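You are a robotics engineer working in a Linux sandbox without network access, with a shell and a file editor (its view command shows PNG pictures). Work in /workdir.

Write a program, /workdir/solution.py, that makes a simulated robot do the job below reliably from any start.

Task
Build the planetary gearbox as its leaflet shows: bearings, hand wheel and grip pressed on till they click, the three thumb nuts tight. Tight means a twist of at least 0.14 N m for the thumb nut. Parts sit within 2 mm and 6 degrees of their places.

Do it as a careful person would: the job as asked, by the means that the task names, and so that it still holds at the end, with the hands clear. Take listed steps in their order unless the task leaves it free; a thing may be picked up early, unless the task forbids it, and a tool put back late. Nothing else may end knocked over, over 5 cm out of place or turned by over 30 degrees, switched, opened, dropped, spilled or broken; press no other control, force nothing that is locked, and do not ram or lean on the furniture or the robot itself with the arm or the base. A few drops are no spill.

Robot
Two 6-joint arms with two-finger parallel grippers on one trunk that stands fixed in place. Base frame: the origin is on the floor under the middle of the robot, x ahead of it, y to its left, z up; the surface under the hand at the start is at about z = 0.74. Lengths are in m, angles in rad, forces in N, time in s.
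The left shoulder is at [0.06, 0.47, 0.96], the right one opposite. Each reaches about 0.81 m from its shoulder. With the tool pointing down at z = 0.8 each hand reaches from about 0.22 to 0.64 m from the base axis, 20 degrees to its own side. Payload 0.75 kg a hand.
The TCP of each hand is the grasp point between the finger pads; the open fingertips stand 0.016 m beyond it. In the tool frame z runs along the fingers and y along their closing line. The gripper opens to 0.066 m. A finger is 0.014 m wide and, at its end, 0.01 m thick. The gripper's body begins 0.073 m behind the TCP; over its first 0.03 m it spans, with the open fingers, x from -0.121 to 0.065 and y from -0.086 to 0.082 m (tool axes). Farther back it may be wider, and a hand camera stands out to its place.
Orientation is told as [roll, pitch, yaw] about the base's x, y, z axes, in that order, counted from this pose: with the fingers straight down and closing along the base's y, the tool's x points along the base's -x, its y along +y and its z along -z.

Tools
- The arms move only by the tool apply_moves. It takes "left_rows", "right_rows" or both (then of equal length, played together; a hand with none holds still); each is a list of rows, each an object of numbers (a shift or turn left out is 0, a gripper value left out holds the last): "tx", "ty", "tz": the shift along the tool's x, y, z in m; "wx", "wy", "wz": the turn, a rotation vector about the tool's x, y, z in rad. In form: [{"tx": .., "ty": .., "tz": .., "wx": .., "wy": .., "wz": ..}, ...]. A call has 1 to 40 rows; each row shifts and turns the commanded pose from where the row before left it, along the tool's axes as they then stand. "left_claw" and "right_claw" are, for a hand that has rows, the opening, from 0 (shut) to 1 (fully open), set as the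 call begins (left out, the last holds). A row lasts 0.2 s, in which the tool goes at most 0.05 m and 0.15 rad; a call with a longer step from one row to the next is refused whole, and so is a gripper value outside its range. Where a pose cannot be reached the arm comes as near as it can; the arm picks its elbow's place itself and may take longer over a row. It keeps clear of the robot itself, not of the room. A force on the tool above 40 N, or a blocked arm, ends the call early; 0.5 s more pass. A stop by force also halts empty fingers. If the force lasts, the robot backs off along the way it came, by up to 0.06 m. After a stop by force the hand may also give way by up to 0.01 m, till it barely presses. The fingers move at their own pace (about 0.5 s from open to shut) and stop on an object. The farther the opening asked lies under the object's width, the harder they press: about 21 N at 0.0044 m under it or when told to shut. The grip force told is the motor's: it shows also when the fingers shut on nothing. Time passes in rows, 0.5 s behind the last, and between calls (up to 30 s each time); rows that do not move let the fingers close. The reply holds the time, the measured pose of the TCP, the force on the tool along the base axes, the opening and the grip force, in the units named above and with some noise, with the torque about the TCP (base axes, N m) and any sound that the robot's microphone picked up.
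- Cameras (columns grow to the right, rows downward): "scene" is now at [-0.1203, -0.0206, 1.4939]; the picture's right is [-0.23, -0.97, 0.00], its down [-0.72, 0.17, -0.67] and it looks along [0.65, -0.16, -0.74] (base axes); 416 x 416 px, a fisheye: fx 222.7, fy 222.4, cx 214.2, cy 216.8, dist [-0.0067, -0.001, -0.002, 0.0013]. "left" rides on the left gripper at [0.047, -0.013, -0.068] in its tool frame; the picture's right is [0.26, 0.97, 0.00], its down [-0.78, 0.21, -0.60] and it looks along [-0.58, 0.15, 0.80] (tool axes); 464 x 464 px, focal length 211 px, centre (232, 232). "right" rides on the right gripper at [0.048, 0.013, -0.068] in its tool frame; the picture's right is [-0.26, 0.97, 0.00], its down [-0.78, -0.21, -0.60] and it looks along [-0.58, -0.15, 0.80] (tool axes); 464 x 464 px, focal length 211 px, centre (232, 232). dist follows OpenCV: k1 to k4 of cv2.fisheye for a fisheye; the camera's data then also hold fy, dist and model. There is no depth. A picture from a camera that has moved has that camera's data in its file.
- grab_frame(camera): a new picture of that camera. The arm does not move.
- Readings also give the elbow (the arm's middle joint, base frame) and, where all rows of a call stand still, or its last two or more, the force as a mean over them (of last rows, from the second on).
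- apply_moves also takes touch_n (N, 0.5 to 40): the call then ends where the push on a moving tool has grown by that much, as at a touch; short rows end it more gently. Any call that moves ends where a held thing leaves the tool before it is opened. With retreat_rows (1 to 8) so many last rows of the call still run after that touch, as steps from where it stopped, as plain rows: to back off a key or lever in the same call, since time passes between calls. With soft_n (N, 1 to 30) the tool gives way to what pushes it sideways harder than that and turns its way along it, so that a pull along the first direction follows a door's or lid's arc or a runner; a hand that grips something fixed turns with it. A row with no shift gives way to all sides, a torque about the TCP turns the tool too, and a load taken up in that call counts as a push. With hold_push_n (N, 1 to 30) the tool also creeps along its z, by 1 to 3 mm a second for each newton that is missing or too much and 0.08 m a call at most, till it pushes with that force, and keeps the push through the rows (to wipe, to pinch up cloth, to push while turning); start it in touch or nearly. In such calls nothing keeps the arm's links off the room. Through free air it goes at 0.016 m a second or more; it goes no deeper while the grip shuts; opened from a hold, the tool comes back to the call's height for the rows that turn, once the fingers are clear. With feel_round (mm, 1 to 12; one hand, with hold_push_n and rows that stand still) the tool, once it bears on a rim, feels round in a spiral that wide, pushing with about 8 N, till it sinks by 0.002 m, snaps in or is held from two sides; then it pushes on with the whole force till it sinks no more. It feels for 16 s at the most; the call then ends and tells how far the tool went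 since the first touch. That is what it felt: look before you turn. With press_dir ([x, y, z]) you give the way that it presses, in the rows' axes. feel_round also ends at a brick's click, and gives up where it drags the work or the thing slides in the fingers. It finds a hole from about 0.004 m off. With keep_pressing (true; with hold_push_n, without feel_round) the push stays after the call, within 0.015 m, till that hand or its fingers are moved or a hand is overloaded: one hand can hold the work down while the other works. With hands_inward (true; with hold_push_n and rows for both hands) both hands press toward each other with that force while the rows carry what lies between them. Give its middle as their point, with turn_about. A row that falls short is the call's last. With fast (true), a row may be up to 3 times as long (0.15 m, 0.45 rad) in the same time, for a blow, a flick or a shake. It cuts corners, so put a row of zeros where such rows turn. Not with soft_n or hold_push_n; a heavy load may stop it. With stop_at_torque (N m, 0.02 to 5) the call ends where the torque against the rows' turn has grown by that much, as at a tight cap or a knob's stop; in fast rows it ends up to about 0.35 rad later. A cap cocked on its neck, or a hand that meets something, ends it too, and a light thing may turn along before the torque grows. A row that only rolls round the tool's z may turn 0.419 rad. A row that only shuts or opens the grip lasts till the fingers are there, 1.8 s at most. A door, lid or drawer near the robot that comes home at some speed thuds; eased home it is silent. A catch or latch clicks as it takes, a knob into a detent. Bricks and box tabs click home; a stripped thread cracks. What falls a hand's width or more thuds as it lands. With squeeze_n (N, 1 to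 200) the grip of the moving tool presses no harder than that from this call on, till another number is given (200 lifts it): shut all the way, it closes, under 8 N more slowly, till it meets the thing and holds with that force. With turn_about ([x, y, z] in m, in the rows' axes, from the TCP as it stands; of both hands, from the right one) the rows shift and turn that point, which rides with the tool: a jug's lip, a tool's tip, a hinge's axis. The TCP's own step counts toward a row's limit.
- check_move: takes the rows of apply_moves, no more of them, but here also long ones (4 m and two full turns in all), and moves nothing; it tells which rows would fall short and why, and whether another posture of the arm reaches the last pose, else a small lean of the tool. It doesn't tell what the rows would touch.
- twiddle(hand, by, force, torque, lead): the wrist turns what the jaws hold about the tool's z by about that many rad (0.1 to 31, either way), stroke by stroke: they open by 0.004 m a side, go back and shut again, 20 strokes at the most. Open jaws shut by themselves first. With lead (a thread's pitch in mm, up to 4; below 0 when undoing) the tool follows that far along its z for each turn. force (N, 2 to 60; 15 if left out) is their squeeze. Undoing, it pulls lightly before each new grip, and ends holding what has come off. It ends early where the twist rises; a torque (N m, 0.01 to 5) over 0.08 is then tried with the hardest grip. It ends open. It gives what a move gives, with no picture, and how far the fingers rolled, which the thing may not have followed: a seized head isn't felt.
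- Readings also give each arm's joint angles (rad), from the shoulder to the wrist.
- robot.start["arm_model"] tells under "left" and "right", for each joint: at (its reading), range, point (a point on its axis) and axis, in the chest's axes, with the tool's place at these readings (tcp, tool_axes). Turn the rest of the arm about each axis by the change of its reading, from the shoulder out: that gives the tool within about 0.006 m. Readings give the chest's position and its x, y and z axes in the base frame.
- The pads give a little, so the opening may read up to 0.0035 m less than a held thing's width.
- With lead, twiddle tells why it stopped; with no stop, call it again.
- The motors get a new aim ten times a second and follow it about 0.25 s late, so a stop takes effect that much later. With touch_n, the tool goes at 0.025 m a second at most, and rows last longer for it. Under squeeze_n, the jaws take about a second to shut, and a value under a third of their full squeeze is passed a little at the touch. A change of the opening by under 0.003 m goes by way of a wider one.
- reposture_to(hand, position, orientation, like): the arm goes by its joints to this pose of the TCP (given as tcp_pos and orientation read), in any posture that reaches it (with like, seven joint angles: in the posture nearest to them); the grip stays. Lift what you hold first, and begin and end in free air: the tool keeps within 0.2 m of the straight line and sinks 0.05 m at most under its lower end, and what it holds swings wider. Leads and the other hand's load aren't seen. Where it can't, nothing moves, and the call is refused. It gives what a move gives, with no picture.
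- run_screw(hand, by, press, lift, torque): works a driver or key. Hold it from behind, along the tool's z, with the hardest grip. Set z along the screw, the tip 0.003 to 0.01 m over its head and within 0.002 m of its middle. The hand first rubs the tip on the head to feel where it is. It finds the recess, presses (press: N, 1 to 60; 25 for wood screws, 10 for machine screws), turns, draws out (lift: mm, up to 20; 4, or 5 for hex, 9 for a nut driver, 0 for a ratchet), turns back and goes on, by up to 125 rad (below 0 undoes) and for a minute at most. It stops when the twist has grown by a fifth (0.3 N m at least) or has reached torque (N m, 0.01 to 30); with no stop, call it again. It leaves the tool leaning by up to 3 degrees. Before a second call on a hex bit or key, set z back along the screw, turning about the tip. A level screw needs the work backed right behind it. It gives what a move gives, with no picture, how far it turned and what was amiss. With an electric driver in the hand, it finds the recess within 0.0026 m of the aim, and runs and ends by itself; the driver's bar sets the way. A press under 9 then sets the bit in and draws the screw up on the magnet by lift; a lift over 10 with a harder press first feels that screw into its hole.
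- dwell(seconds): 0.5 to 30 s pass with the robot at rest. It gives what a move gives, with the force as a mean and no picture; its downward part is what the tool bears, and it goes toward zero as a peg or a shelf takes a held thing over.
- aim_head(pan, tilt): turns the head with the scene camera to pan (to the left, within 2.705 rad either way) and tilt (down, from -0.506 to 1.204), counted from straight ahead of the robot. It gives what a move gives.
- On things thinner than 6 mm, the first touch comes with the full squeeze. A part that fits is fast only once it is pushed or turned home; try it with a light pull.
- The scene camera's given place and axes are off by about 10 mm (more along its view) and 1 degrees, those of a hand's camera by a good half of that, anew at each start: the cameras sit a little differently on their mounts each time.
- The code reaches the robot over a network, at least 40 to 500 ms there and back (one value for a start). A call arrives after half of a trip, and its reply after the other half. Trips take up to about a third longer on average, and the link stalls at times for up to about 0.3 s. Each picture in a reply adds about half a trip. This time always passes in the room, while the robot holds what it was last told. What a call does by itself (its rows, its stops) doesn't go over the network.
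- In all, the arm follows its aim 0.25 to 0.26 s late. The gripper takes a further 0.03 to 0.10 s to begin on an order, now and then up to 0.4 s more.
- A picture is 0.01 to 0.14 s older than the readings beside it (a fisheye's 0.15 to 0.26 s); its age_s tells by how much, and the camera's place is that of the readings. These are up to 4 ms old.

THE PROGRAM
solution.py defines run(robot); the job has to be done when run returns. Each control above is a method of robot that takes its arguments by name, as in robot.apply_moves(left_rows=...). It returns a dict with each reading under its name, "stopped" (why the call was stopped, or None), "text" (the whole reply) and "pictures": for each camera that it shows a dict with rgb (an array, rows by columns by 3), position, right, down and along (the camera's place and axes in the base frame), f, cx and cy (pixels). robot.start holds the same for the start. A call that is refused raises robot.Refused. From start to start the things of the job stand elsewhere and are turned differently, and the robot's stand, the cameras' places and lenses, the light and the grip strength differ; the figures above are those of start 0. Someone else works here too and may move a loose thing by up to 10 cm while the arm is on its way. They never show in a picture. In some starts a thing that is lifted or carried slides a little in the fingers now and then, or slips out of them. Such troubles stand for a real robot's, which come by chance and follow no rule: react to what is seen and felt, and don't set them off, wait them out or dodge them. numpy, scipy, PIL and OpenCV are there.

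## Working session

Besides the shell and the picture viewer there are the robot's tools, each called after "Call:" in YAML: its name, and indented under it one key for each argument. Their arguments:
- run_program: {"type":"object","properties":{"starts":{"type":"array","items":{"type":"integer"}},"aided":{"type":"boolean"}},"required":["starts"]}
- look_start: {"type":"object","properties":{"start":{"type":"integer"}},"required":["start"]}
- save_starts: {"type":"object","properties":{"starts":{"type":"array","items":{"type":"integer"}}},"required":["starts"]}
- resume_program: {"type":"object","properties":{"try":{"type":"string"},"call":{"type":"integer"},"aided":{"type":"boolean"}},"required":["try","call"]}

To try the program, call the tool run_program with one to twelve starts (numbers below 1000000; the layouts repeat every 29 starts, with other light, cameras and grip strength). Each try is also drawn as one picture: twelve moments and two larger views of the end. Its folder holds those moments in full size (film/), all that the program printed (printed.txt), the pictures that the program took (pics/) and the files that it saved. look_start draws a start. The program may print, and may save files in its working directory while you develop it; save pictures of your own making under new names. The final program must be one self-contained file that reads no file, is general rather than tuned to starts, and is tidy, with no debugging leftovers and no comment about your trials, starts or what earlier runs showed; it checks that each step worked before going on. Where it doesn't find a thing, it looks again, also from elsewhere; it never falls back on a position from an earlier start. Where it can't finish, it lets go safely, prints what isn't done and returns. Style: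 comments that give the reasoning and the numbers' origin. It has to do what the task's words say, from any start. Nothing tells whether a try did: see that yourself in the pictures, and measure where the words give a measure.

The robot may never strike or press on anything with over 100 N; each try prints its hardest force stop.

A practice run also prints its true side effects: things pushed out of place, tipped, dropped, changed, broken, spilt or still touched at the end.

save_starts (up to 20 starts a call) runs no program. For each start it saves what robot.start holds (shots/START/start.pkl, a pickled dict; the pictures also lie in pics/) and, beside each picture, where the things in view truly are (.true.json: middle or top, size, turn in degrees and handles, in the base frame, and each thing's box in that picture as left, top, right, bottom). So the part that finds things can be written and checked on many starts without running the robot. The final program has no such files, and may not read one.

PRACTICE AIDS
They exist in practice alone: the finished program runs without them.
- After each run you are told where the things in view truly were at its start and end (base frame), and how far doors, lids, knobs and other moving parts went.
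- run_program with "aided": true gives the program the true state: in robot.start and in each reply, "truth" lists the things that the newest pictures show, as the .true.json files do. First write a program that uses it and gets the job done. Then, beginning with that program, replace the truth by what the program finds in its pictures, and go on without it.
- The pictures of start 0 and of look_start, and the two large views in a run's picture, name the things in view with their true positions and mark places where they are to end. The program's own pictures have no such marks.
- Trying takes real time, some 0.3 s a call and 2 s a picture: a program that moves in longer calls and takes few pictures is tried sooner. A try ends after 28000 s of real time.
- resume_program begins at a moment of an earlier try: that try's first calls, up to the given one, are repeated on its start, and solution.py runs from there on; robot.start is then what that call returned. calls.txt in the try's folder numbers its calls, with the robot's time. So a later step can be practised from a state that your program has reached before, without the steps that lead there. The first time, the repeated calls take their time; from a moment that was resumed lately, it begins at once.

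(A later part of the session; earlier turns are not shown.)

Call:
run_program:
  starts: [19,1,14,17,3,4,5,6,9,10,12,15]
  aided: true

```text
start 19: the program ran to its end; ended at 779 s after 381 calls; force stops 0; side effects: none; picture: runs/021_start19/film.png
truly, at the start (base frame, m): gearbox base middle [0.435, 0.055, 0.778], turned -90.0 degrees; sun gear middle [0.331, 0.274, 0.782], turned 99.0 degrees; planet gear middle [0.595, -0.218, 0.755], turned -177.0 degrees; planet gear middle [0.406, -0.332, 0.747], turned 21.0 degrees; planet gear middle [0.593, -0.3, 0.754], turned -40.0 degrees; ring gear middle [0.599, 0.227, 0.755], turned 101.0 degrees; three-armed carrier middle [0.579, 0.049, 0.753], turned 29.0 degrees; spacer middle [0.313, -0.034, 0.748], turned 47.0 degrees; spacer middle [0.331, -0.193, 0.756], turned 25.0 degrees; spacer middle [0.566, -0.168, 0.756], turned -161.0 degrees; spacer middle [0.578, -0.036, 0.756], turned 10.0 degrees; ball bearing middle [0.46, -0.07, 0.758], turned -90.0 degrees; ball bearing middle [0.46, -0.126, 0.758], turned -90.0 degrees; ball bearing middle [0.46, -0.182, 0.758], turned -90.0 degrees; ball bearing middle [0.46, -0.238, 0.758], turned -90.0 degrees; thumb nut middle [0.403, 0.217, 0.755], turned -52.0 degrees
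truly, at the end (base frame, m): gearbox base middle [0.435, 0.061, 0.778], turned -88.0 degrees; sun gear middle [0.331, 0.274, 0.782], turned 99.0 degrees; planet gear middle [0.595, -0.218, 0.755], turned -177.0 degrees; planet gear middle [0.406, -0.332, 0.747], turned 21.0 degrees; planet gear middle [0.593, -0.3, 0.753], turned -40.0 degrees; ring gear middle [0.599, 0.227, 0.755], turned 101.0 degrees; three-armed carrier middle [0.579, 0.049, 0.753], turned 29.0 degrees; spacer middle [0.331, -0.193, 0.756], turned 25.0 degrees; spacer middle [0.578, -0.036, 0.756], turned 10.0 degrees; ball bearing middle [0.46, -0.07, 0.758], turned -90.0 degrees; ball bearing middle [0.46, -0.126, 0.758], turned -90.0 degrees; ball bearing middle [0.46, -0.182, 0.758], turned -90.0 degrees; ball bearing middle [0.46, -0.238, 0.758], turned -90.0 degrees; thumb nut middle [0.418, 0.028, 0.814], turned -46.0 degrees; thumb nut middle [0.473, 0.062, 0.809], turned 139.0 degrees; thumb nut middle [0.415, 0.092, 0.809], turned -178.0 degrees

start 1: the program ran to its end; ended at 635 s after 325 calls; force stops 0; side effects: none; picture: runs/021_start1/film.png
truly, at the start (base frame, m): gearbox base middle [0.348, 0.022, 0.778], turned 83.0 degrees; sun gear middle [0.312, 0.276, 0.782], turned -4.0 degrees; planet gear middle [0.284, -0.167, 0.755], turned -148.0 degrees; planet gear middle [0.448, -0.361, 0.751], turned -63.0 degrees; planet gear middle [0.373, -0.351, 0.753], turned 96.0 degrees; ring gear middle [0.532, 0.245, 0.755], turned -157.0 degrees; three-armed carrier middle [0.514, -0.093, 0.753], turned 78.0 degrees; spacer middle [0.349, -0.252, 0.756], turned 152.0 degrees; spacer middle [0.555, 0.068, 0.756], turned -107.0 degrees; spacer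 middle [0.339, -0.188, 0.756], turned -73.0 degrees; ball bearing middle [0.41, -0.12, 0.758], turned -90.0 degrees; ball bearing middle [0.41, -0.176, 0.758], turned -90.0 degrees; ball bearing middle [0.41, -0.232, 0.758], turned -90.0 degrees; ball bearing middle [0.41, -0.288, 0.758], turned -90.0 degrees; thumb nut middle [0.548, 0.008, 0.755], turned 84.0 degrees; thumb nut middle [0.283, 0.35, 0.755], turned -92.0 degrees
truly, at the end (base frame, m): gearbox base middle [0.347, 0.022, 0.778], turned 82.0 degrees; sun gear middle [0.313, 0.276, 0.782], turned -4.0 degrees; planet gear middle [0.284, -0.167, 0.755], turned -148.0 degrees; planet gear middle [0.448, -0.361, 0.751], turned -63.0 degrees; planet gear middle [0.373, -0.352, 0.753], turned 95.0 degrees; ring gear middle [0.532, 0.245, 0.755], turned -157.0 degrees; three-armed carrier middle [0.514, -0.093, 0.753], turned 78.0 degrees; spacer middle [0.349, -0.252, 0.756], turned 151.0 degrees; spacer middle [0.339, -0.188, 0.756], turned -73.0 degrees; spacer middle [0.514, -0.361, 0.748], turned 99.0 degrees; ball bearing middle [0.41, -0.12, 0.758], turned -90.0 degrees; ball bearing middle [0.41, -0.176, 0.758], turned -90.0 degrees; ball bearing middle [0.41, -0.232, 0.758], turned -90.0 degrees; ball bearing middle [0.41, -0.288, 0.758], turned -90.0 degrees; thumb nut middle [0.361, -0.013, 0.809], turned -172.0 degrees; thumb nut middle [0.37, 0.052, 0.808], turned -24.0 degrees

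start 14: the program ran to its end; ended at 756 s after 386 calls; force stops 0; side effects: none; picture: runs/021_start14/film.png
truly, at the start (base frame, m): gearbox base middle [0.435, 0.155, 0.778], turned -90.0 degrees; sun gear middle [0.56, 0.247, 0.782], turned -153.0 degrees; planet gear middle [0.599, 0.068, 0.755], turned -132.0 degrees; planet gear middle [0.459, -0.266, 0.747], turned -27.0 degrees; planet gear middle [0.628, -0.126, 0.755], turned 128.0 degrees; ring gear middle [0.573, 0.453, 0.755], turned 104.0 degrees; three-armed carrier middle [0.589, 0.155, 0.753], turned -90.0 degrees; spacer middle [0.517, -0.183, 0.756], turned 20.0 degrees; spacer middle [0.331, 0.195, 0.756], turned -16.0 degrees; spacer middle [0.319, -0.112, 0.748], turned 140.0 degrees; spacer middle [0.567, -0.041, 0.756], turned -112.0 degrees; ball bearing middle [0.46, 0.03, 0.758], turned -90.0 degrees; ball bearing middle [0.46, -0.026, 0.758], turned -90.0 degrees; ball bearing middle [0.46, -0.082, 0.758], turned -90.0 degrees; ball bearing middle [0.46, -0.138, 0.758], turned -90.0 degrees; thumb nut middle [0.362, 0.522, 0.752], turned 5.0 degrees
truly, at the end (base frame, m): gearbox base middle [0.411, 0.121, 0.778], turned 164.0 degrees; sun gear middle [0.56, 0.248, 0.782], turned -153.0 degrees; planet gear middle [0.599, 0.069, 0.755], turned -132.0 degrees; planet gear middle [0.459, -0.266, 0.747], turned -27.0 degrees; planet gear middle [0.628, -0.125, 0.755], turned 127.0 degrees; ring gear middle [0.573, 0.454, 0.755], turned 104.0 degrees; three-armed carrier middle [0.589, 0.156, 0.753], turned -90.0 degrees; spacer middle [0.517, -0.182, 0.756], turned 20.0 degrees; spacer middle [0.331, 0.196, 0.756], turned -16.0 degrees; spacer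 middle [0.567, -0.04, 0.756], turned -113.0 degrees; ball bearing middle [0.46, 0.031, 0.758], turned -90.0 degrees; ball bearing middle [0.46, -0.025, 0.758], turned -90.0 degrees; ball bearing middle [0.46, -0.081, 0.758], turned -90.0 degrees; ball bearing middle [0.46, -0.137, 0.758], turned -90.0 degrees; thumb nut middle [0.447, 0.13, 0.809], turned 77.0 degrees; thumb nut middle [0.385, 0.148, 0.808], turned -48.0 degrees

start 17: the program ran to its end; ended at 652 s after 352 calls; force stops 0; side effects: none; picture: runs/021_start17/film.png
truly, at the start (base frame, m): gearbox base middle [0.447, 0.038, 0.778], turned 85.0 degrees; sun gear middle [0.508, 0.379, 0.782], turned 33.0 degrees; planet gear middle [0.599, -0.277, 0.755], turned -9.0 degrees; planet gear middle [0.336, -0.2, 0.755], turned -123.0 degrees; planet gear middle [0.568, -0.137, 0.755], turned -3.0 degrees; ring gear middle [0.572, 0.255, 0.755], turned -90.0 degrees; three-armed carrier middle [0.611, -0.029, 0.753], turned 75.0 degrees; spacer middle [0.668, 0.206, 0.748], turned -121.0 degrees; spacer middle [0.312, 0.082, 0.747], turned -84.0 degrees; spacer middle [0.636, -0.166, 0.756], turned 50.0 degrees; spacer middle [0.369, -0.282, 0.756], turned -129.0 degrees; ball bearing middle [0.46, -0.07, 0.758], turned -90.0 degrees; ball bearing middle [0.46, -0.126, 0.758], turned -90.0 degrees; ball bearing middle [0.46, -0.182, 0.758], turned -90.0 degrees; ball bearing middle [0.46, -0.238, 0.758], turned -90.0 degrees; thumb nut middle [0.333, 0.267, 0.755], turned 91.0 degrees
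truly, at the end (base frame, m): gearbox base middle [0.445, 0.033, 0.778], turned 84.0 degrees; sun gear middle [0.509, 0.378, 0.782], turned 33.0 degrees; planet gear middle [0.6, -0.278, 0.755], turned -9.0 degrees; planet gear middle [0.336, -0.201, 0.755], turned -123.0 degrees; planet gear middle [0.569, -0.138, 0.755], turned -2.0 degrees; ring gear middle [0.572, 0.254, 0.755], turned -90.0 degrees; three-armed carrier middle [0.611, -0.029, 0.753], turned 75.0 degrees; spacer middle [0.312, 0.082, 0.747], turned -84.0 degrees; spacer middle [0.37, -0.283, 0.756], turned -129.0 degrees; ball bearing middle [0.46, -0.071, 0.758], turned -90.0 degrees; ball bearing middle [0.46, -0.127, 0.758], turned -90.0 degrees; ball bearing middle [0.46, -0.183, 0.758], turned -90.0 degrees; ball bearing middle [0.461, -0.239, 0.758], turned -90.0 degrees; thumb nut middle [0.407, 0.037, 0.81], turned 161.0 degrees; thumb nut middle [0.46, -0.002, 0.811], turned 74.0 degrees; thumb nut middle [0.467, 0.063, 0.809], turned 73.0 degrees

start 3: the program ran to its end; ended at 309 s after 227 calls; force stops 0; side effects: none; picture: runs/021_start3/film.png
truly, at the start (base frame, m): gearbox base middle [0.385, 0.005, 0.778], turned -90.0 degrees; sun gear middle [0.264, 0.121, 0.778], turned 146.0 degrees; planet gear middle [0.555, -0.35, 0.754], turned -109.0 degrees; planet gear middle [0.279, -0.357, 0.752], turned -171.0 degrees; planet gear middle [0.498, -0.221, 0.755], turned 77.0 degrees; ring gear middle [0.552, 0.245, 0.755], turned -101.0 degrees; three-armed carrier middle [0.553, 0.049, 0.753], turned -103.0 degrees; spacer middle [0.556, -0.221, 0.756], turned -93.0 degrees; spacer middle [0.553, -0.29, 0.756], turned -75.0 degrees; spacer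 middle [0.478, -0.156, 0.756], turned -96.0 degrees; ball bearing middle [0.41, -0.12, 0.758], turned -90.0 degrees; ball bearing middle [0.41, -0.176, 0.758], turned -90.0 degrees; ball bearing middle [0.41, -0.232, 0.758], turned -90.0 degrees; ball bearing middle [0.41, -0.288, 0.758], turned -90.0 degrees; thumb nut middle [0.373, 0.333, 0.755], turned -158.0 degrees; thumb nut middle [0.431, 0.335, 0.755], turned 106.0 degrees
truly, at the end (base frame, m): gearbox base middle [0.385, 0.005, 0.778], turned -90.0 degrees; sun gear middle [0.264, 0.121, 0.778], turned 146.0 degrees; planet gear middle [0.555, -0.35, 0.754], turned -109.0 degrees; planet gear middle [0.279, -0.357, 0.752], turned -171.0 degrees; planet gear middle [0.498, -0.221, 0.755], turned 77.0 degrees; ring gear middle [0.552, 0.245, 0.755], turned -101.0 degrees; three-armed carrier middle [0.553, 0.049, 0.753], turned -103.0 degrees; spacer middle [0.478, -0.156, 0.756], turned -96.0 degrees; ball bearing middle [0.41, -0.12, 0.758], turned -90.0 degrees; ball bearing middle [0.41, -0.176, 0.758], turned -90.0 degrees; ball bearing middle [0.41, -0.232, 0.758], turned -90.0 degrees; ball bearing middle [0.41, -0.288, 0.758], turned -90.0 degrees; hand wheel middle [0.421, 0.196, 0.759], turned 115.0 degrees

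start 4: the program ran to its end; ended at 847 s after 541 calls; force stops 0; side effects: none; picture: runs/021_start4/film.png
truly, at the start (base frame, m): gearbox base middle [0.435, 0.055, 0.778], turned -90.0 degrees; sun gear middle [0.44, 0.205, 0.782], turned -70.0 degrees; planet gear middle [0.638, -0.227, 0.755], turned 124.0 degrees; planet gear middle [0.408, -0.306, 0.752], turned 167.0 degrees; planet gear middle [0.326, -0.252, 0.754], turned 161.0 degrees; ring gear middle [0.57, 0.306, 0.755], turned 10.0 degrees; three-armed carrier middle [0.632, 0.074, 0.753], turned 94.0 degrees; spacer middle [0.314, 0.038, 0.747], turned 86.0 degrees; spacer middle [0.526, -0.087, 0.756], turned 40.0 degrees; spacer middle [0.42, -0.391, 0.748], turned 1.0 degrees; spacer middle [0.497, -0.281, 0.756], turned -32.0 degrees; ball bearing middle [0.46, -0.07, 0.758], turned -90.0 degrees; ball bearing middle [0.46, -0.126, 0.758], turned -90.0 degrees; ball bearing middle [0.46, -0.182, 0.758], turned -90.0 degrees; ball bearing middle [0.46, -0.238, 0.758], turned -90.0 degrees; thumb nut middle [0.346, 0.273, 0.755], turned -13.0 degrees
truly, at the end (base frame, m): gearbox base middle [0.435, 0.057, 0.778], turned -89.0 degrees; sun gear middle [0.434, 0.057, 0.794], turned -128.0 degrees; planet gear middle [0.416, 0.025, 0.767], turned 176.0 degrees; planet gear middle [0.416, 0.089, 0.767], turned -65.0 degrees; planet gear middle [0.472, 0.058, 0.767], turned 84.0 degrees; ring gear middle [0.435, 0.059, 0.767], turned -17.0 degrees; three-armed carrier middle [0.632, 0.074, 0.753], turned 94.0 degrees; spacer middle [0.526, -0.087, 0.756], turned 40.0 degrees; spacer middle [0.42, -0.391, 0.748], turned 1.0 degrees; spacer middle [0.497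, -0.281, 0.756], turned -32.0 degrees; ball bearing middle [0.472, 0.058, 0.772], turned -71.0 degrees; ball bearing middle [0.416, 0.089, 0.772], turned -64.0 degrees; ball bearing middle [0.462, 0.027, 0.763], turned 133.0 degrees; ball bearing middle [0.46, -0.238, 0.758], turned -90.0 degrees; hand wheel middle [0.45, 0.305, 0.759], turned -90.0 degrees; crank grip middle [0.624, -0.131, 0.76], turned -87.0 degrees

start 5: the program ran to its end; ended at 809 s after 477 calls; force stops 1, the hardest at 43 N; side effects: none; picture: runs/021_start5/film.png
truly, at the start (base frame, m): gearbox base middle [0.338, 0.007, 0.778], turned 86.0 degrees; sun gear middle [0.299, 0.331, 0.782], turned -160.0 degrees; planet gear middle [0.495, 0.067, 0.755], turned 84.0 degrees; planet gear middle [0.341, -0.351, 0.753], turned 12.0 degrees; planet gear middle [0.566, -0.188, 0.755], turned 68.0 degrees; ring gear middle [0.52, 0.269, 0.755], turned -173.0 degrees; three-armed carrier middle [0.312, 0.178, 0.753], turned 179.0 degrees; spacer middle [0.537, -0.357, 0.747], turned 177.0 degrees; spacer middle [0.262, -0.241, 0.748], turned -57.0 degrees; spacer middle [0.3, -0.23, 0.756], turned -12.0 degrees; ball bearing middle [0.41, -0.12, 0.758], turned -90.0 degrees; ball bearing middle [0.41, -0.176, 0.758], turned -90.0 degrees; ball bearing middle [0.41, -0.232, 0.758], turned -90.0 degrees; ball bearing middle [0.41, -0.288, 0.758], turned -90.0 degrees; thumb nut middle [0.395, 0.137, 0.755], turned -14.0 degrees; thumb nut middle [0.389, 0.346, 0.755], turned 80.0 degrees
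truly, at the end (base frame, m): gearbox base middle [0.339, 0.008, 0.778], turned 86.0 degrees; sun gear middle [0.339, 0.008, 0.794], turned 175.0 degrees; planet gear middle [0.36, 0.04, 0.767], turned 32.0 degrees; planet gear middle [0.356, -0.025, 0.767], turned -159.0 degrees; planet gear middle [0.302, 0.01, 0.767], turned 12.0 degrees; ring gear middle [0.339, 0.008, 0.767], turned 77.0 degrees; three-armed carrier middle [0.313, 0.178, 0.753], turned 179.0 degrees; spacer middle [0.537, -0.357, 0.747], turned 177.0 degrees; spacer middle [0.36, 0.039, 0.783], turned 70.0 degrees; ball bearing middle [0.36, 0.039, 0.771], turned -85.0 degrees; ball bearing middle [0.302, 0.01, 0.772], turned -97.0 degrees; ball bearing middle [0.356, -0.026, 0.773], turned -41.0 degrees; ball bearing middle [0.41, -0.287, 0.758], turned -90.0 degrees; thumb nut middle [0.39, 0.347, 0.755], turned 80.0 degrees; hand wheel middle [0.586, 0.095, 0.759], turned -149.0 degrees; crank grip middle [0.468, -0.342, 0.76], turned 156.0 degrees

start 6: the program ran to its end; ended at 855 s after 469 calls; force stops 1, the hardest at 48 N; side effects: none; picture: runs/021_start6/film.png
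truly, at the start (base frame, m): gearbox base middle [0.34, 0.083, 0.778], turned -74.0 degrees; sun gear middle [0.555, -0.145, 0.782], turned -48.0 degrees; planet gear middle [0.27, -0.195, 0.752], turned -37.0 degrees; planet gear middle [0.27, -0.054, 0.752], turned 89.0 degrees; planet gear middle [0.346, -0.352, 0.753], turned 165.0 degrees; ring gear middle [0.537, 0.221, 0.755], turned -99.0 degrees; three-armed carrier middle [0.539, 0.005, 0.753], turned -90.0 degrees; spacer middle [0.57, 0.086, 0.756], turned 97.0 degrees; spacer middle [0.617, -0.168, 0.748], turned -6.0 degrees; spacer middle [0.62, -0.05, 0.748], turned -165.0 degrees; ball bearing middle [0.41, -0.12, 0.758], turned -90.0 degrees; ball bearing middle [0.41, -0.176, 0.758], turned -90.0 degrees; ball bearing middle [0.41, -0.232, 0.758], turned -90.0 degrees; ball bearing middle [0.41, -0.288, 0.758], turned -90.0 degrees; thumb nut middle [0.519, 0.095, 0.755], turned -108.0 degrees; thumb nut middle [0.319, 0.352, 0.755], turned -28.0 degrees
truly, at the end (base frame, m): gearbox base middle [0.341, 0.083, 0.778], turned -74.0 degrees; sun gear middle [0.341, 0.083, 0.794], turned -20.0 degrees; planet gear middle [0.313, 0.109, 0.767], turned -161.0 degrees; planet gear middle [0.377, 0.094, 0.767], turned 79.0 degrees; planet gear middle [0.332, 0.046, 0.767], turned -45.0 degrees; ring gear middle [0.537, 0.221, 0.755], turned -99.0 degrees; three-armed carrier middle [0.54, 0.005, 0.753], turned -90.0 degrees; spacer middle [0.617, -0.168, 0.748], turned -6.0 degrees; spacer middle [0.62, -0.05, 0.748], turned -165.0 degrees; spacer middle [0.444, -0.363, 0.748], turned 19.0 degrees; ball bearing middle [0.41, -0.12, 0.758], turned -90.0 degrees; ball bearing middle [0.377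, 0.093, 0.773], turned -41.0 degrees; hand wheel middle [0.379, 0.351, 0.759], turned 178.0 degrees; crank grip middle [0.531, -0.334, 0.76], turned -31.0 degrees

start 9: the program ran to its end; ended at 839 s after 570 calls; force stops 0; side effects: none; picture: runs/021_start9/film.png
truly, at the start (base frame, m): gearbox base middle [0.391, 0.019, 0.778], turned -89.0 degrees; sun gear middle [0.306, 0.206, 0.782], turned -39.0 degrees; planet gear middle [0.498, -0.247, 0.755], turned 59.0 degrees; planet gear middle [0.279, -0.036, 0.752], turned 174.0 degrees; planet gear middle [0.577, -0.191, 0.755], turned 110.0 degrees; ring gear middle [0.524, 0.222, 0.755], turned -89.0 degrees; three-armed carrier middle [0.546, 0.023, 0.753], turned -89.0 degrees; spacer middle [0.304, -0.176, 0.756], turned 140.0 degrees; spacer middle [0.451, -0.407, 0.748], turned -140.0 degrees; spacer middle [0.624, -0.045, 0.747], turned 87.0 degrees; spacer middle [0.569, -0.248, 0.756], turned 126.0 degrees; ball bearing middle [0.419, -0.105, 0.758], turned -89.0 degrees; ball bearing middle [0.42, -0.161, 0.758], turned -89.0 degrees; ball bearing middle [0.421, -0.217, 0.758], turned -89.0 degrees; ball bearing middle [0.423, -0.273, 0.758], turned -89.0 degrees; thumb nut middle [0.561, 0.097, 0.755], turned -52.0 degrees
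truly, at the end (base frame, m): gearbox base middle [0.392, 0.02, 0.778], turned -89.0 degrees; sun gear middle [0.392, 0.02, 0.794], turned -88.0 degrees; planet gear middle [0.372, 0.052, 0.767], turned 140.0 degrees; planet gear middle [0.429, 0.021, 0.767], turned -173.0 degrees; planet gear middle [0.374, -0.013, 0.767], turned 93.0 degrees; ring gear middle [0.392, 0.02, 0.767], turned -140.0 degrees; three-armed carrier middle [0.546, 0.023, 0.753], turned -89.0 degrees; spacer middle [0.429, 0.02, 0.783], turned 170.0 degrees; spacer middle [0.624, -0.045, 0.747], turned 87.0 degrees; spacer middle [0.372, 0.052, 0.783], turned -156.0 degrees; ball bearing middle [0.429, 0.021, 0.772], turned -82.0 degrees; ball bearing middle [0.372, 0.052, 0.772], turned -39.0 degrees; ball bearing middle [0.374, -0.013, 0.772], turned -63.0 degrees; ball bearing middle [0.423, -0.273, 0.758], turned -89.0 degrees; thumb nut middle [0.561, 0.097, 0.755], turned -52.0 degrees; hand wheel middle [0.401, 0.27, 0.759], turned -89.0 degrees

start 10: the program ran to its end; ended at 459 s after 297 calls; force stops 2, the hardest at 40 N; side effects: none; picture: runs/021_start10/film.png
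truly, at the start (base frame, m): gearbox base middle [0.392, -0.004, 0.778], turned -91.0 degrees; sun gear middle [0.327, 0.361, 0.779], turned -8.0 degrees; planet gear middle [0.598, -0.13, 0.755], turned -19.0 degrees; planet gear middle [0.274, -0.225, 0.752], turned -81.0 degrees; planet gear middle [0.53, -0.258, 0.755], turned -64.0 degrees; ring gear middle [0.513, 0.196, 0.755], turned -171.0 degrees; three-armed carrier middle [0.548, -0.027, 0.753], turned -91.0 degrees; spacer middle [0.26, -0.106, 0.748], turned 21.0 degrees; spacer middle [0.303, 0.106, 0.756], turned 177.0 degrees; spacer middle [0.584, -0.303, 0.756], turned 103.0 degrees; spacer middle [0.53, -0.189, 0.756], turned 7.0 degrees; ball bearing middle [0.415, -0.129, 0.758], turned -91.0 degrees; ball bearing middle [0.415, -0.185, 0.758], turned -91.0 degrees; ball bearing middle [0.414, -0.241, 0.758], turned -91.0 degrees; ball bearing middle [0.413, -0.297, 0.758], turned -91.0 degrees; thumb nut middle [0.356, -0.107, 0.755], turned -173.0 degrees
truly, at the end (base frame, m): gearbox base middle [0.392, -0.004, 0.778], turned -91.0 degrees; sun gear middle [0.327, 0.361, 0.779], turned -8.0 degrees; planet gear middle [0.598, -0.13, 0.755], turned -19.0 degrees; planet gear middle [0.274, -0.225, 0.752], turned -81.0 degrees; planet gear middle [0.53, -0.258, 0.755], turned -64.0 degrees; ring gear middle [0.513, 0.196, 0.755], turned -171.0 degrees; three-armed carrier middle [0.548, -0.027, 0.753], turned -91.0 degrees; spacer middle [0.584, -0.303, 0.756], turned 103.0 degrees; spacer middle [0.53, -0.189, 0.756], turned 7.0 degrees; ball bearing middle [0.415, -0.185, 0.758], turned -91.0 degrees; ball bearing middle [0.414, -0.241, 0.758], turned -91.0 degrees; ball bearing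 middle [0.413, -0.297, 0.758], turned -91.0 degrees; hand wheel middle [0.521, 0.068, 0.759], turned -140.0 degrees

start 12: the program ran to its end; ended at 1312 s after 988 calls; force stops 0; side effects: none; picture: runs/021_start12/film.png
truly, at the start (base frame, m): gearbox base middle [0.358, 0.05, 0.778], turned -15.0 degrees; sun gear middle [0.263, 0.189, 0.778], turned -161.0 degrees; planet gear middle [0.27, -0.141, 0.752], turned -82.0 degrees; planet gear middle [0.593, -0.034, 0.755], turned -22.0 degrees; planet gear middle [0.564, -0.114, 0.755], turned -175.0 degrees; ring gear middle [0.543, 0.315, 0.755], turned -107.0 degrees; three-armed carrier middle [0.506, 0.085, 0.753], turned -95.0 degrees; spacer middle [0.361, -0.246, 0.756], turned 101.0 degrees; spacer middle [0.33, -0.219, 0.756], turned 69.0 degrees; spacer middle [0.616, 0.11, 0.748], turned 140.0 degrees; spacer middle [0.615, 0.033, 0.748], turned -104.0 degrees; ball bearing middle [0.41, -0.07, 0.758], turned -90.0 degrees; ball bearing middle [0.41, -0.126, 0.758], turned -90.0 degrees; ball bearing middle [0.41, -0.182, 0.758], turned -90.0 degrees; ball bearing middle [0.41, -0.238, 0.758], turned -90.0 degrees; thumb nut middle [0.351, 0.214, 0.755], turned -40.0 degrees
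truly, at the end (base frame, m): gearbox base middle [0.359, 0.05, 0.778], turned -15.0 degrees; sun gear middle [0.359, 0.05, 0.794], turned -80.0 degrees; planet gear middle [0.386, 0.024, 0.768], turned -131.0 degrees; planet gear middle [0.323, 0.04, 0.767], turned 161.0 degrees; planet gear middle [0.368, 0.085, 0.767], turned -103.0 degrees; ring gear middle [0.361, 0.053, 0.774], turned 167.0 degrees; three-armed carrier middle [0.507, 0.085, 0.753], turned -95.0 degrees; spacer middle [0.362, -0.246, 0.756], turned 101.0 degrees; spacer middle [0.331, -0.219, 0.756], turned 69.0 degrees; spacer middle [0.616, 0.11, 0.748], turned 140.0 degrees; spacer middle [0.615, 0.033, 0.748], turned -104.0 degrees; ball bearing middle [0.386, 0.024, 0.772], turned -25.0 degrees; ball bearing middle [0.368, 0.086, 0.773], turned -13.0 degrees; ball bearing middle [0.323, 0.04, 0.772], turned -43.0 degrees; ball bearing middle [0.411, -0.238, 0.758], turned -90.0 degrees; thumb nut middle [0.421, 0.185, 0.755], turned -36.0 degrees

start 15: the program ran to its end; ended at 867 s after 564 calls; force stops 0; side effects: none; picture: runs/021_start15/film.png
truly, at the start (base frame, m): gearbox base middle [0.385, 0.205, 0.778], turned -90.0 degrees; sun gear middle [0.287, 0.538, 0.782], turned -102.0 degrees; planet gear middle [0.511, -0.006, 0.755], turned -146.0 degrees; planet gear middle [0.604, 0.007, 0.754], turned 4.0 degrees; planet gear middle [0.297, -0.015, 0.755], turned 8.0 degrees; ring gear middle [0.529, 0.462, 0.755], turned 117.0 degrees; three-armed carrier middle [0.539, 0.205, 0.753], turned -90.0 degrees; spacer middle [0.624, 0.091, 0.748], turned -110.0 degrees; spacer middle [0.286, -0.164, 0.748], turned -139.0 degrees; spacer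 middle [0.382, -0.137, 0.756], turned 111.0 degrees; ball bearing middle [0.41, 0.08, 0.758], turned -90.0 degrees; ball bearing middle [0.41, 0.024, 0.758], turned -90.0 degrees; ball bearing middle [0.41, -0.032, 0.758], turned -90.0 degrees; ball bearing middle [0.41, -0.088, 0.758], turned -90.0 degrees; thumb nut middle [0.505, 0.287, 0.755], turned -77.0 degrees; thumb nut middle [0.27, 0.37, 0.748], turned 28.0 degrees
truly, at the end (base frame, m): gearbox base middle [0.385, 0.205, 0.778], turned -90.0 degrees; sun gear middle [0.385, 0.205, 0.794], turned -154.0 degrees; planet gear middle [0.422, 0.205, 0.767], turned -136.0 degrees; planet gear middle [0.365, 0.173, 0.767], turned -140.0 degrees; planet gear middle [0.367, 0.237, 0.767], turned 12.0 degrees; ring gear middle [0.529, 0.462, 0.755], turned 117.0 degrees; three-armed carrier middle [0.539, 0.205, 0.753], turned -90.0 degrees; spacer middle [0.624, 0.091, 0.748], turned -110.0 degrees; spacer middle [0.574, 0.127, 0.756], turned 17.0 degrees; spacer middle [0.382, -0.137, 0.756], turned 111.0 degrees; ball bearing middle [0.367, 0.237, 0.772], turned -79.0 degrees; ball bearing middle [0.423, 0.205, 0.772], turned -75.0 degrees; hand wheel middle [0.364, 0.533, 0.759], turned -101.0 degrees; gearbox kit board middle [0.44, 0.205, 0.749], turned -90.0 degrees
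```

```bash
cd /workdir; for s in 19 1 14 17; do echo "#### $s"; grep -v "see_held\|see_loose\|locate\|line_up\|see_base" runs/021_start$s/out.txt | cut -c1-175 | head -90; done 2>&1 | head -150
```

```text
#### 19
  69  111.6  take_bearings > base [437.8  54.6] -0, 27 loose: sun :68 plan:84,81,73 ball:96,93,91,91,67,60,57 ring:88 spac:88,81,77,71,54,49,49 carr:96 thum:95,88 hand:91 grip
  69  111.6  build =========== thumb nut  cpu 21 rss 194 wall 170
  73  135.9   plan > left lean0.40 z19.9 
  97  178.6   set z87.0 q5 -0.02 w23.3 Tz -0.04 Fz 20.3 T(473,55 r38 f61 y35 t0) [(435, 55, -90.0)]
  99  181.8   started z86.8 q5 -0.86 w23.3 Tz 0.11 Fz 9.0 T(473,55 r38 f60 y-10 t0) [(435, 55, -90.0)]
 105  190.7   sight > [ 0.5 -0.6  7.4] t0.9 y0 sh0.88 T(473,55 r38 f61 y-10 t0) 
 105  190.7   VARIANT stop
 115  208.1   down lean 0.00 z71.6 q5 -0.24 w33.1 Tz 0.07 Fz 4.6 T(473,55 r38 f61 y-10 t0) [(435, 55, -90.0)]
 119  217.1   stroke 0 z65.5 q5 -2.84 w23.2 Tz 0.01 Fz 0.2 T(474,57 r38 f59 y24 t0) [(436, 56, -89.0)]
 124  229.6   stroke 1 z62.8 q5 -2.83 w23.6 Tz 0.03 Fz 0.4 T(474,58 r37 f58 y59 t0) [(437, 57, -88.0)]
 129  241.9   stroke 2 z62.6 q5 -2.83 w23.2 Tz 0.04 Fz 0.6 T(475,58 r38 f57 y95 t0) [(437, 57, -88.0)]
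 134  255.0   stroke 3 z62.6 q5 -2.84 w23.1 Tz 0.07 Fz -0.6 T(475,59 r38 f56 y133 t0) [(437, 57, -87.0)]
 139  267.0   stroke 4 z61.6 q5 -2.83 w22.8 Tz 0.0 Fz 0.5 T(475,60 r37 f55 y167 t0) [(438, 58, -87.0)]
 144  279.5   stroke 5 z61.1 q5 -2.84 w23.1 Tz 0.04 Fz 4.6 T(475,60 r37 f54 y-161 t0) [(438, 58, -87.0)]
 148  290.3   ! row 4 (left hand): the torque grew by the amount asked []
 149  290.3   stroke 6 z62.3 q5 1.81 w23.2 Tz -0.2 Fz 1.5 T(476,60 r38 f53 y135 t0) [(438, 58, -86.0)]
 151  293.1   steps [(-0.006, 0.23), (0.019, 0.37)]
 152  293.1   stepped z62.5 q5 1.79 w22.9 Tz 0.37 Fz -4.6 T(476,60 r38 f54 y134 t0) [(438, 58, -86.0)]
 156  299.7   ! row 2 (left hand): the torque grew by the amount asked []
 157  299.7   stroke 7 z61.1 q5 2.79 w23.3 Tz -0.3 Fz -0.5 T(476,60 r38 f54 y143 t0) [(438, 58, -86.0)]
 163  307.2   steps [(-0.006, 0.08), (0.018, 0.26), (0.028, 0.35), (0.033, 0.26), (0.026, 0.24), (0.039, 0.21)]
 164  307.2   stepped z61.2 q5 2.65 w23.4 Tz 0.21 Fz -0.5 T(476,60 r38 f54 y140 t0) [(438, 58, -86.0)]
 169  313.4   done z128.0 q5 2.64 w39.4 Tz 0.02 Fz -3.7 T(-) [(438, 58, -86.0)]
 169  313.4  build =========== thumb nut  cpu 24 rss 194 wall 544
 173  322.6   plan > left lean0.30 z21.0 
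 193  359.8   set z79.8 q5 0.09 w22.8 Tz 0.09 Fz 16.5 T(418,90 r38 f61 y93 t0) [(438, 58, -87.0)]
 195  363.2   started z78.9 q5 -0.92 w22.8 Tz 0.05 Fz 12.9 T(418,90 r38 f61 y49 t0) [(438, 58, -87.0)]
 201  373.8   sight > [-0.4  0.2  8.1] t2.2 y3 sh0.89 T(418,90 r38 f61 y48 t0) 
 201  373.8   VARIANT light
 210  389.9   down lean 0.00 z71.6 q5 0.14 w32.8 Tz 0.05 Fz 5.4 T(418,90 r38 f61 y48 t0) [(438, 58, -87.0)]
 214  399.2   stroke 0 z67.9 q5 -2.83 w24.0 Tz 0.08 Fz 4.2 T(418,90 r38 f59 y84 t0) [(438, 58, -87.0)]
 219  411.6   stroke 1 z66.2 q5 -2.83 w23.7 Tz 0.08 Fz 2.3 T(417,90 r37 f58 y135 t0) [(438, 59, -86.0)]
 224  423.8   stroke 2 z64.1 q5 -2.84 w23.4 Tz 0.08 Fz 0.5 T(417,90 r37 f57 y166 t0) [(438, 59, -86.0)]
 229  436.2   stroke 3 z64.0 q5 -2.83 w23.5 Tz 0.06 Fz -0.6 T(417,91 r38 f56 y-163 t0) [(438, 59, -86.0)]
 234  448.5   stroke 4 z63.3 q5 -2.83 w23.6 Tz 0.01 Fz -0.6 T(417,91 r37 f55 y-131 t0) [(437, 60, -86.0)]
 239  460.5   stroke 5 z62.9 q5 -2.84 w24.0 Tz 0.0 Fz -0.5 T(417,91 r37 f54 y-97 t0) [(437, 60, -86.0)]
 244  472.5   stroke 6 z63.2 q5 -2.84 w24.1 Tz 0.04 Fz 0.8 T(416,91 r37 f54 y-172 t0) [(437, 60, -87.0)]
 249  484.5   stroke 7 z63.3 q5 -2.83 w24.5 Tz 0.08 Fz 0.6 T(416,92 r38 f54 y-177 t0) [(436, 60, -87.0)]
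 254  497.0   stroke 8 z62.8 q5 -2.83 w24.5 Tz 0.03 Fz 0.2 T(416,92 r38 f54 y-177 t0) [(436, 60, -87.0)]
 259  503.4   done z113.7 q5 -2.85 w39.2 Tz -0.04 Fz -7.4 T(416,92 r38 f54 y-177 t0) [(436, 60, -87.0)]
 259  503.4  build =========== thumb nut  cpu 28 rss 194 wall 930
 259  503.4   search 
 323  617.0   plan > left lean0.00 z20.2 
 349  665.3   set z81.2 q5 0.10 w23.0 Tz 0.07 Fz 14.5 T(419,27 r37 f61 y-61 t0) [(436, 60, -87.0)]
 351  670.3   started z80.7 q5 -1.85 w23.0 Tz 0.06 Fz 8.6 T(419,27 r37 f60 y-172 t0) [(436, 60, -87.0)]
 357  681.2   sight > [ 0.4 -0.3  7.5] t1.5 y3 sh0.86 T(419,27 r37 f60 y-173 t0) 
 357  681.2   VARIANT twid
 366  697.5   down lean 0.00 z72.3 q5 0.22 w32.9 Tz 0.03 Fz 4.8 T(419,27 r37 f60 y-173 t0) [(436, 60, -87.0)]
 368  754.8   ! the force on the tool changed by as much as was asked ['stopped: the force on the tool changed by as much as was asked; the commanded pose is now the measured 
 369  754.8   twiddle z87.7 q5 -3.06 w65.8 Tz -0.08 Fz -1.5 T(418,27 r38 f59 y-49 t0) [(436, 61, -88.0)]
 372  762.7   ! the grip shut on nothing ['fingers rolled: 0.0', 'strokes: 0', 'stopped: the grip shut on nothing']
 373  762.7   twiddle z89.4 q5 1.49 w0.2 Tz -0.03 Fz -2.2 T(418,28 r37 f59 y-46 t0) [(435, 61, -88.0)]
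 378  769.2   done z145.7 q5 1.49 w39.0 Tz -0.02 Fz -4.1 T(-) [(435, 61, -88.0)]
 381  778.4  end cpu 50 wall 1318
#### 1
  69   85.2  take_bearings > base [347.5  22.1] 52, 27 loose: sun :57 plan:91,85,65 ball:94,94,93,93,53,45,43 ring:92 spac:90,84,77,74,59,47,39 carr:92 thum:93,93,82 hand:96 g
  69   85.2  build =========== thumb nut  cpu 20 rss 194 wall 131
  73  108.4   plan > left lean0.00 z19.5 
  96  139.4   set z77.2 q5 0.01 w23.3 Tz 0.02 Fz 16.1 T(371,52 r38 f61 y-110 t0) [(348, 22, 83.0)]
  98  143.7   started z75.8 q5 -1.90 w23.1 Tz 0.05 Fz 4.5 T(371,52 r38 f60 y141 t0) [(348, 22, 82.0)]
 104  153.3   sight > [ 0.2 -0.1  8.3] t2.0 y52 sh0.88 T(371,52 r38 f60 y141 t0) 
 104  153.3   VARIANT push
 113  165.8   down lean 0.00 z72.4 q5 -0.06 w33.1 Tz 0.07 Fz 5.3 T(371,52 r38 f60 y141 t0) [(348, 22, 82.0)]
 117  174.6   stroke 0 z67.3 q5 -2.83 w23.2 Tz 0.08 Fz 9.6 T(371,52 r38 f59 y178 t0) [(348, 22, 82.0)]
 122  189.7   stroke 1 z62.4 q5 -2.84 w23.1 Tz 0.13 Fz 13.9 T(371,52 r38 f58 y-146 t0) [(348, 22, 82.0)]
 127  202.7   stroke 2 z53.7 q5 -2.84 w23.0 Tz 0.09 Fz 12.3 T(371,52 r38 f57 y-113 t0) [(348, 22, 83.0)]
 132  214.9   stroke 3 z45.9 q5 -2.84 w23.0 Tz 0.11 Fz 11.7 T(371,51 r37 f56 y-82 t0) [(348, 22, 82.0)]
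 137  228.7   stroke 4 z38.6 q5 -2.83 w22.8 Tz 0.09 Fz 11.2 T(371,51 r37 f55 y-49 t0) [(348, 22, 82.0)]
 142  241.7   stroke 5 z31.4 q5 -2.82 w23.2 Tz 0.24 Fz 12.7 T(371,51 r37 f54 y-14 t0) [(348, 22, 82.0)]
 146  249.9   ! row 3 (left hand): the torque grew by the amount asked []
 147  249.9   stroke 6 z29.0 q5 2.46 w23.4 Tz -0.3 Fz 1.6 T(371,52 r38 f53 y-21 t0) [(348, 22, 83.0)]
 153  254.6   steps [(0.0, 0.07), (0.023, 0.23), (0.018, 0.34), (0.033, 0.3), (0.027, 0.33), (0.022, 0.41)]
 154  254.6   stepped z29.0 q5 2.33 w23.1 Tz 0.41 Fz 0.6 T(371,52 r38 f53 y-24 t0) [(348, 22, 83.0)]
 159  259.6   done z79.7 q5 2.35 w39.3 Tz 0.04 Fz -2.6 T(371,52 r38 f53 y-24 t0) [(348, 22, 83.0)]
 159  259.6  build =========== thumb nut  cpu 23 rss 194 wall 531
 163  266.6   plan > left lean0.80 z11.5 cpu4.8
 185  306.9   set z80.1 q5 0.01 w22.9 Tz 0.0 Fz 16.6 T(311,26 r37 f61 y-108 t0) [(348, 22, 83.0)]
 187  309.1   started z79.6 q5 -0.71 w22.9 Tz 0.15 Fz 11.2 T(-) [(348, 22, 83.0)]
 193  318.1   sight > [-0.3  0.4  7.9] t2.7 y53 sh0.90 T(-) 
 193  318.1   VARIANT twid0
 201  328.3   down lean 0.00 z71.3 q5 0.06 w33.1 Tz 0.05 Fz 5.5 T(311,26 r37 f61 y-152 t0) [(348, 22, 83.0)]
 203  410.6   !  ['fingers rolled: 7.365', 'strokes: 7']
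 204  410.6   twiddle z44.7 q5 -3.05 w65.4 Tz 0.1 Fz 5.2 T(310,27 r37 f59 y160 t0) [(347, 22, 82.0)]
 207  450.3   ! the arm has no room for the strokes ['fingers rolled: 4.241', 'strokes: 5', 'stopped: the arm has no room for the strokes']
 208  450.3   twiddle z39.9 q5 -3.05 w24.0 Tz 0.2 Fz 0.9 T(310,26 r37 f58 y-84 t0) [(347, 21, 83.0)]
 211  455.1   !  ['left hand out of reach, approached as far as the arm can: row 4 (row 4: joint 6 at its end (1 is at the shoulder); short by 0.009 m and 0.017 rad)']
 213  455.9   done z87.1 q5 -3.05 w39.3 Tz 0.01 Fz -6.0 T(310,26 r37 f58 y-84 t0) [(347, 21, 83.0)]
 213  455.9  build =========== thumb nut  cpu 31 rss 194 wall 919
 217  466.0   plan > left lean0.50 z20.2 
 230  487.0   set_down 
 242  503.2   plan > left lean0.00 z19.7 
 260  524.5   set z78.0 q5 0.12 w22.8 Tz 0.07 Fz 14.9 T(362,-13 r37 f61 y84 t0) [(347, 21, 83.0)]
 262  528.6   started z77.6 q5 -1.82 w22.9 Tz 0.06 Fz 7.9 T(362,-13 r37 f60 y-28 t0) [(347, 21, 83.0)]
 268  537.8   sight > [ 0.2 -0.6  7. ] t1.9 y52 sh0.87 T(362,-13 r37 f60 y-28 t0) 
 268  537.8   VARIANT stop
 276  548.0   down lean 0.00 z72.4 q5 0.02 w33.0 Tz 0.1 Fz 5.9 T(362,-13 r37 f60 y-28 t0) [(347, 21, 83.0)]
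 280  556.0   stroke 0 z66.8 q5 -2.84 w23.0 Tz 0.03 Fz 2.9 T(362,-13 r37 f59 y5 t0) [(347, 21, 83.0)]
 285  566.2   stroke 1 z65.1 q5 -2.83 w22.9 Tz 0.02 Fz 0.4 T(362,-13 r37 f58 y38 t0) [(347, 21, 83.0)]
 290  577.1   stroke 2 z63.3 q5 -2.83 w23.1 Tz 0.06 Fz 1.4 T(362,-13 r38 f57 y72 t0) [(347, 22, 83.0)]
 295  588.5   stroke 3 z62.4 q5 -2.83 w23.3 Tz 0.03 Fz 2.6 T(361,-13 r38 f56 y108 t0) [(347, 22, 83.0)]
 300  598.5   stroke 4 z61.6 q5 -2.83 w23.2 Tz 0.06 Fz 0.8 T(361,-13 r38 f55 y151 t0) [(347, 22, 83.0)]
 305  609.6   stroke 5 z60.5 q5 -2.83 w22.7 Tz 0.23 Fz 0.8 T(361,-13 r38 f54 y-176 t0) [(347, 22, 82.0)]
 309  617.3   ! row 3 (left hand): the torque grew by the amount asked []
 310  617.3   stroke 6 z60.9 q5 2.65 w23.1 Tz -0.11 Fz 4.5 T(361,-13 r38 f54 y-168 t0) [(347, 22, 82.0)]
 316  622.3   steps [(-0.016, 0.05), (0.026, 0.14), (0.034, 0.09), (0.026, 0.13), (0.032, 0.11), (0.031, 0.17)]
 317  622.3   stepped z61.0 q5 2.52 w22.8 Tz 0.17 Fz 6.9 T(361,-13 r38 f54 y-172 t0) [(347, 22, 82.0)]
 322  628.0   done z115.6 q5 2.53 w38.9 Tz 0.03 Fz -2.7 T(361,-13 r38 f54 y-172 t0) [(347, 22, 82.0)]
 325  634.6  end cpu 39 wall 1314
#### 14
  69   93.1  take_bearings > base [432.7 160.1] 0, 28 loose: sun :76 plan:83,82,79 ball:97,97,94,92,65,63,60 ring:91 spac:86,84,84,79,58,53,49 carr:96 thum:91,89,82 hand:94 gr
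  69   93.1  build =========== thumb nut  cpu 24 rss 194 wall 187
  73  120.0   plan > left lean0.10 z17.1 
  84  139.2   set_down 
  95  158.8   plan > left lean0.00 z19.8 
 115  188.7   set z78.7 q5 0.04 w23.5 Tz 0.03 Fz 11.7 T(473,155 r38 f61 y-37 t0) [(435, 155, -90.0)]
 117  193.1   started z78.3 q5 -1.89 w23.5 Tz 0.11 Fz 8.2 T(473,155 r38 f60 y-147 t0) [(435, 155, -90.0)]
 123  202.1   sight > [0.5 0.5 7.6] t1.4 y0 sh0.89 T(473,155 r38 f60 y-148 t0) 
 123  202.1   VARIANT light
 132  215.9   down lean 0.00 z72.6 q5 0.03 w32.8 Tz 0.06 Fz 4.0 T(473,155 r38 f60 y-148 t0) [(435, 155, -90.0)]
 136  224.1   stroke 0 z68.2 q5 -2.83 w24.2 Tz 0.08 Fz -0.1 T(473,155 r38 f59 y-111 t0) [(435, 155, -90.0)]
 141  235.1   stroke 1 z67.3 q5 -2.84 w23.6 Tz 0.09 Fz 0.8 T(473,155 r38 f58 y-69 t0) [(435, 155, -90.0)]
 146  245.9   stroke 2 z65.8 q5 -2.84 w23.5 Tz 0.06 Fz 0.1 T(473,156 r38 f57 y-39 t0) [(435, 155, -90.0)]
 151  257.2   stroke 3 z65.5 q5 -2.85 w23.5 Tz 0.09 Fz 0.1 T(473,156 r38 f56 y-9 t0) [(435, 156, -90.0)]
 156  268.2   stroke 4 z65.2 q5 -2.83 w23.7 Tz -0.05 Fz 0.6 T(472,156 r37 f55 y22 t0) [(435, 156, -90.0)]
 161  279.1   stroke 5 z64.3 q5 -2.84 w24.2 Tz 0.05 Fz 0.0 T(472,156 r37 f54 y67 t0) [(435, 156, -90.0)]
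 166  289.9   stroke 6 z64.7 q5 -2.83 w24.2 Tz 0.11 Fz 0.2 T(471,158 r38 f54 y59 t0) [(433, 157, -89.0)]
 171  300.5   stroke 7 z63.6 q5 -2.83 w24.3 Tz 0.09 Fz -0.1 T(471,158 r38 f54 y58 t0) [(433, 157, -89.0)]
 176  311.5   stroke 8 z62.8 q5 -2.83 w24.3 Tz 0.11 Fz 0.9 T(471,158 r38 f54 y56 t0) [(433, 157, -89.0)]
 181  316.6   done z112.7 q5 -2.85 w38.4 Tz 0.08 Fz -6.1 T(471,158 r38 f54 y56 t0) [(433, 157, -89.0)]
 181  316.6  build =========== thumb nut  cpu 31 rss 194 wall 569
 185  326.8   plan > left lean0.85 z11.0 cpu6.2
 196  352.2   set_down 
 208  371.3   plan > left lean0.00 z20.0 
 228  401.0   set z77.3 q5 0.12 w23.4 Tz 0.07 Fz 16.6 T(414,189 r38 f61 y84 t0) [(434, 157, -89.0)]
 230  405.3   started z76.2 q5 -1.79 w23.5 Tz 0.13 Fz 10.6 T(414,189 r38 f60 y-27 t0) [(434, 157, -89.0)]
 236  414.4   sight > [0.2 0.4 7.4] t2.3 y2 sh0.86 T(414,189 r38 f60 y-27 t0) 
 236  414.4   VARIANT stop2
 244  425.5   down lean 0.00 z72.3 q5 0.04 w32.4 Tz 0.09 Fz 5.3 T(414,189 r38 f60 y-27 t0) [(434, 157, -89.0)]
 248  443.0   stroke 0 z68.0 q5 -2.83 w23.2 Tz 0.01 Fz 1.5 T(414,189 r38 f59 y14 t0) [(434, 157, -89.0)]
 253  464.2   stroke 1 z66.4 q5 -2.84 w23.0 Tz 0.11 Fz 1.1 T(414,190 r38 f58 y49 t0) [(434, 158, -89.0)]
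 258  485.8   stroke 2 z65.1 q5 -2.84 w22.8 Tz 0.1 Fz 5.2 T(414,190 r38 f57 y82 t0) [(434, 158, -89.0)]
 263  506.5   stroke 3 z65.1 q5 -2.84 w23.0 Tz 0.11 Fz 1.0 T(415,191 r38 f56 y113 t0) [(434, 158, -89.0)]
 268  525.2   stroke 4 z64.4 q5 -2.83 w23.5 Tz 0.08 Fz 0.7 T(414,191 r38 f55 y145 t0) [(433, 158, -89.0)]
 272  546.3   ! row 38 (left hand): the torque grew by the amount asked []
 273  546.3   stroke 5 z63.7 q5 -2.77 w23.2 Tz -0.06 Fz -0.1 T(414,191 r37 f54 y179 t0) [(433, 159, -89.0)]
 277  554.2   ! row 2 (left hand): the torque grew by the amount asked []
 278  554.2   stroke 6 z63.8 q5 2.78 w23.3 Tz -0.21 Fz 1.5 T(414,191 r37 f54 y-173 t0) [(433, 159, -89.0)]
 284  560.0   steps [(-0.007, 0.09), (0.025, 0.12), (0.026, 0.18), (0.03, 0.2), (0.028, 0.27), (0.023, 0.29)]
 285  560.0   stepped z63.9 q5 2.66 w23.0 Tz 0.29 Fz -0.2 T(414,191 r37 f54 y-176 t0) [(433, 159, -89.0)]
```

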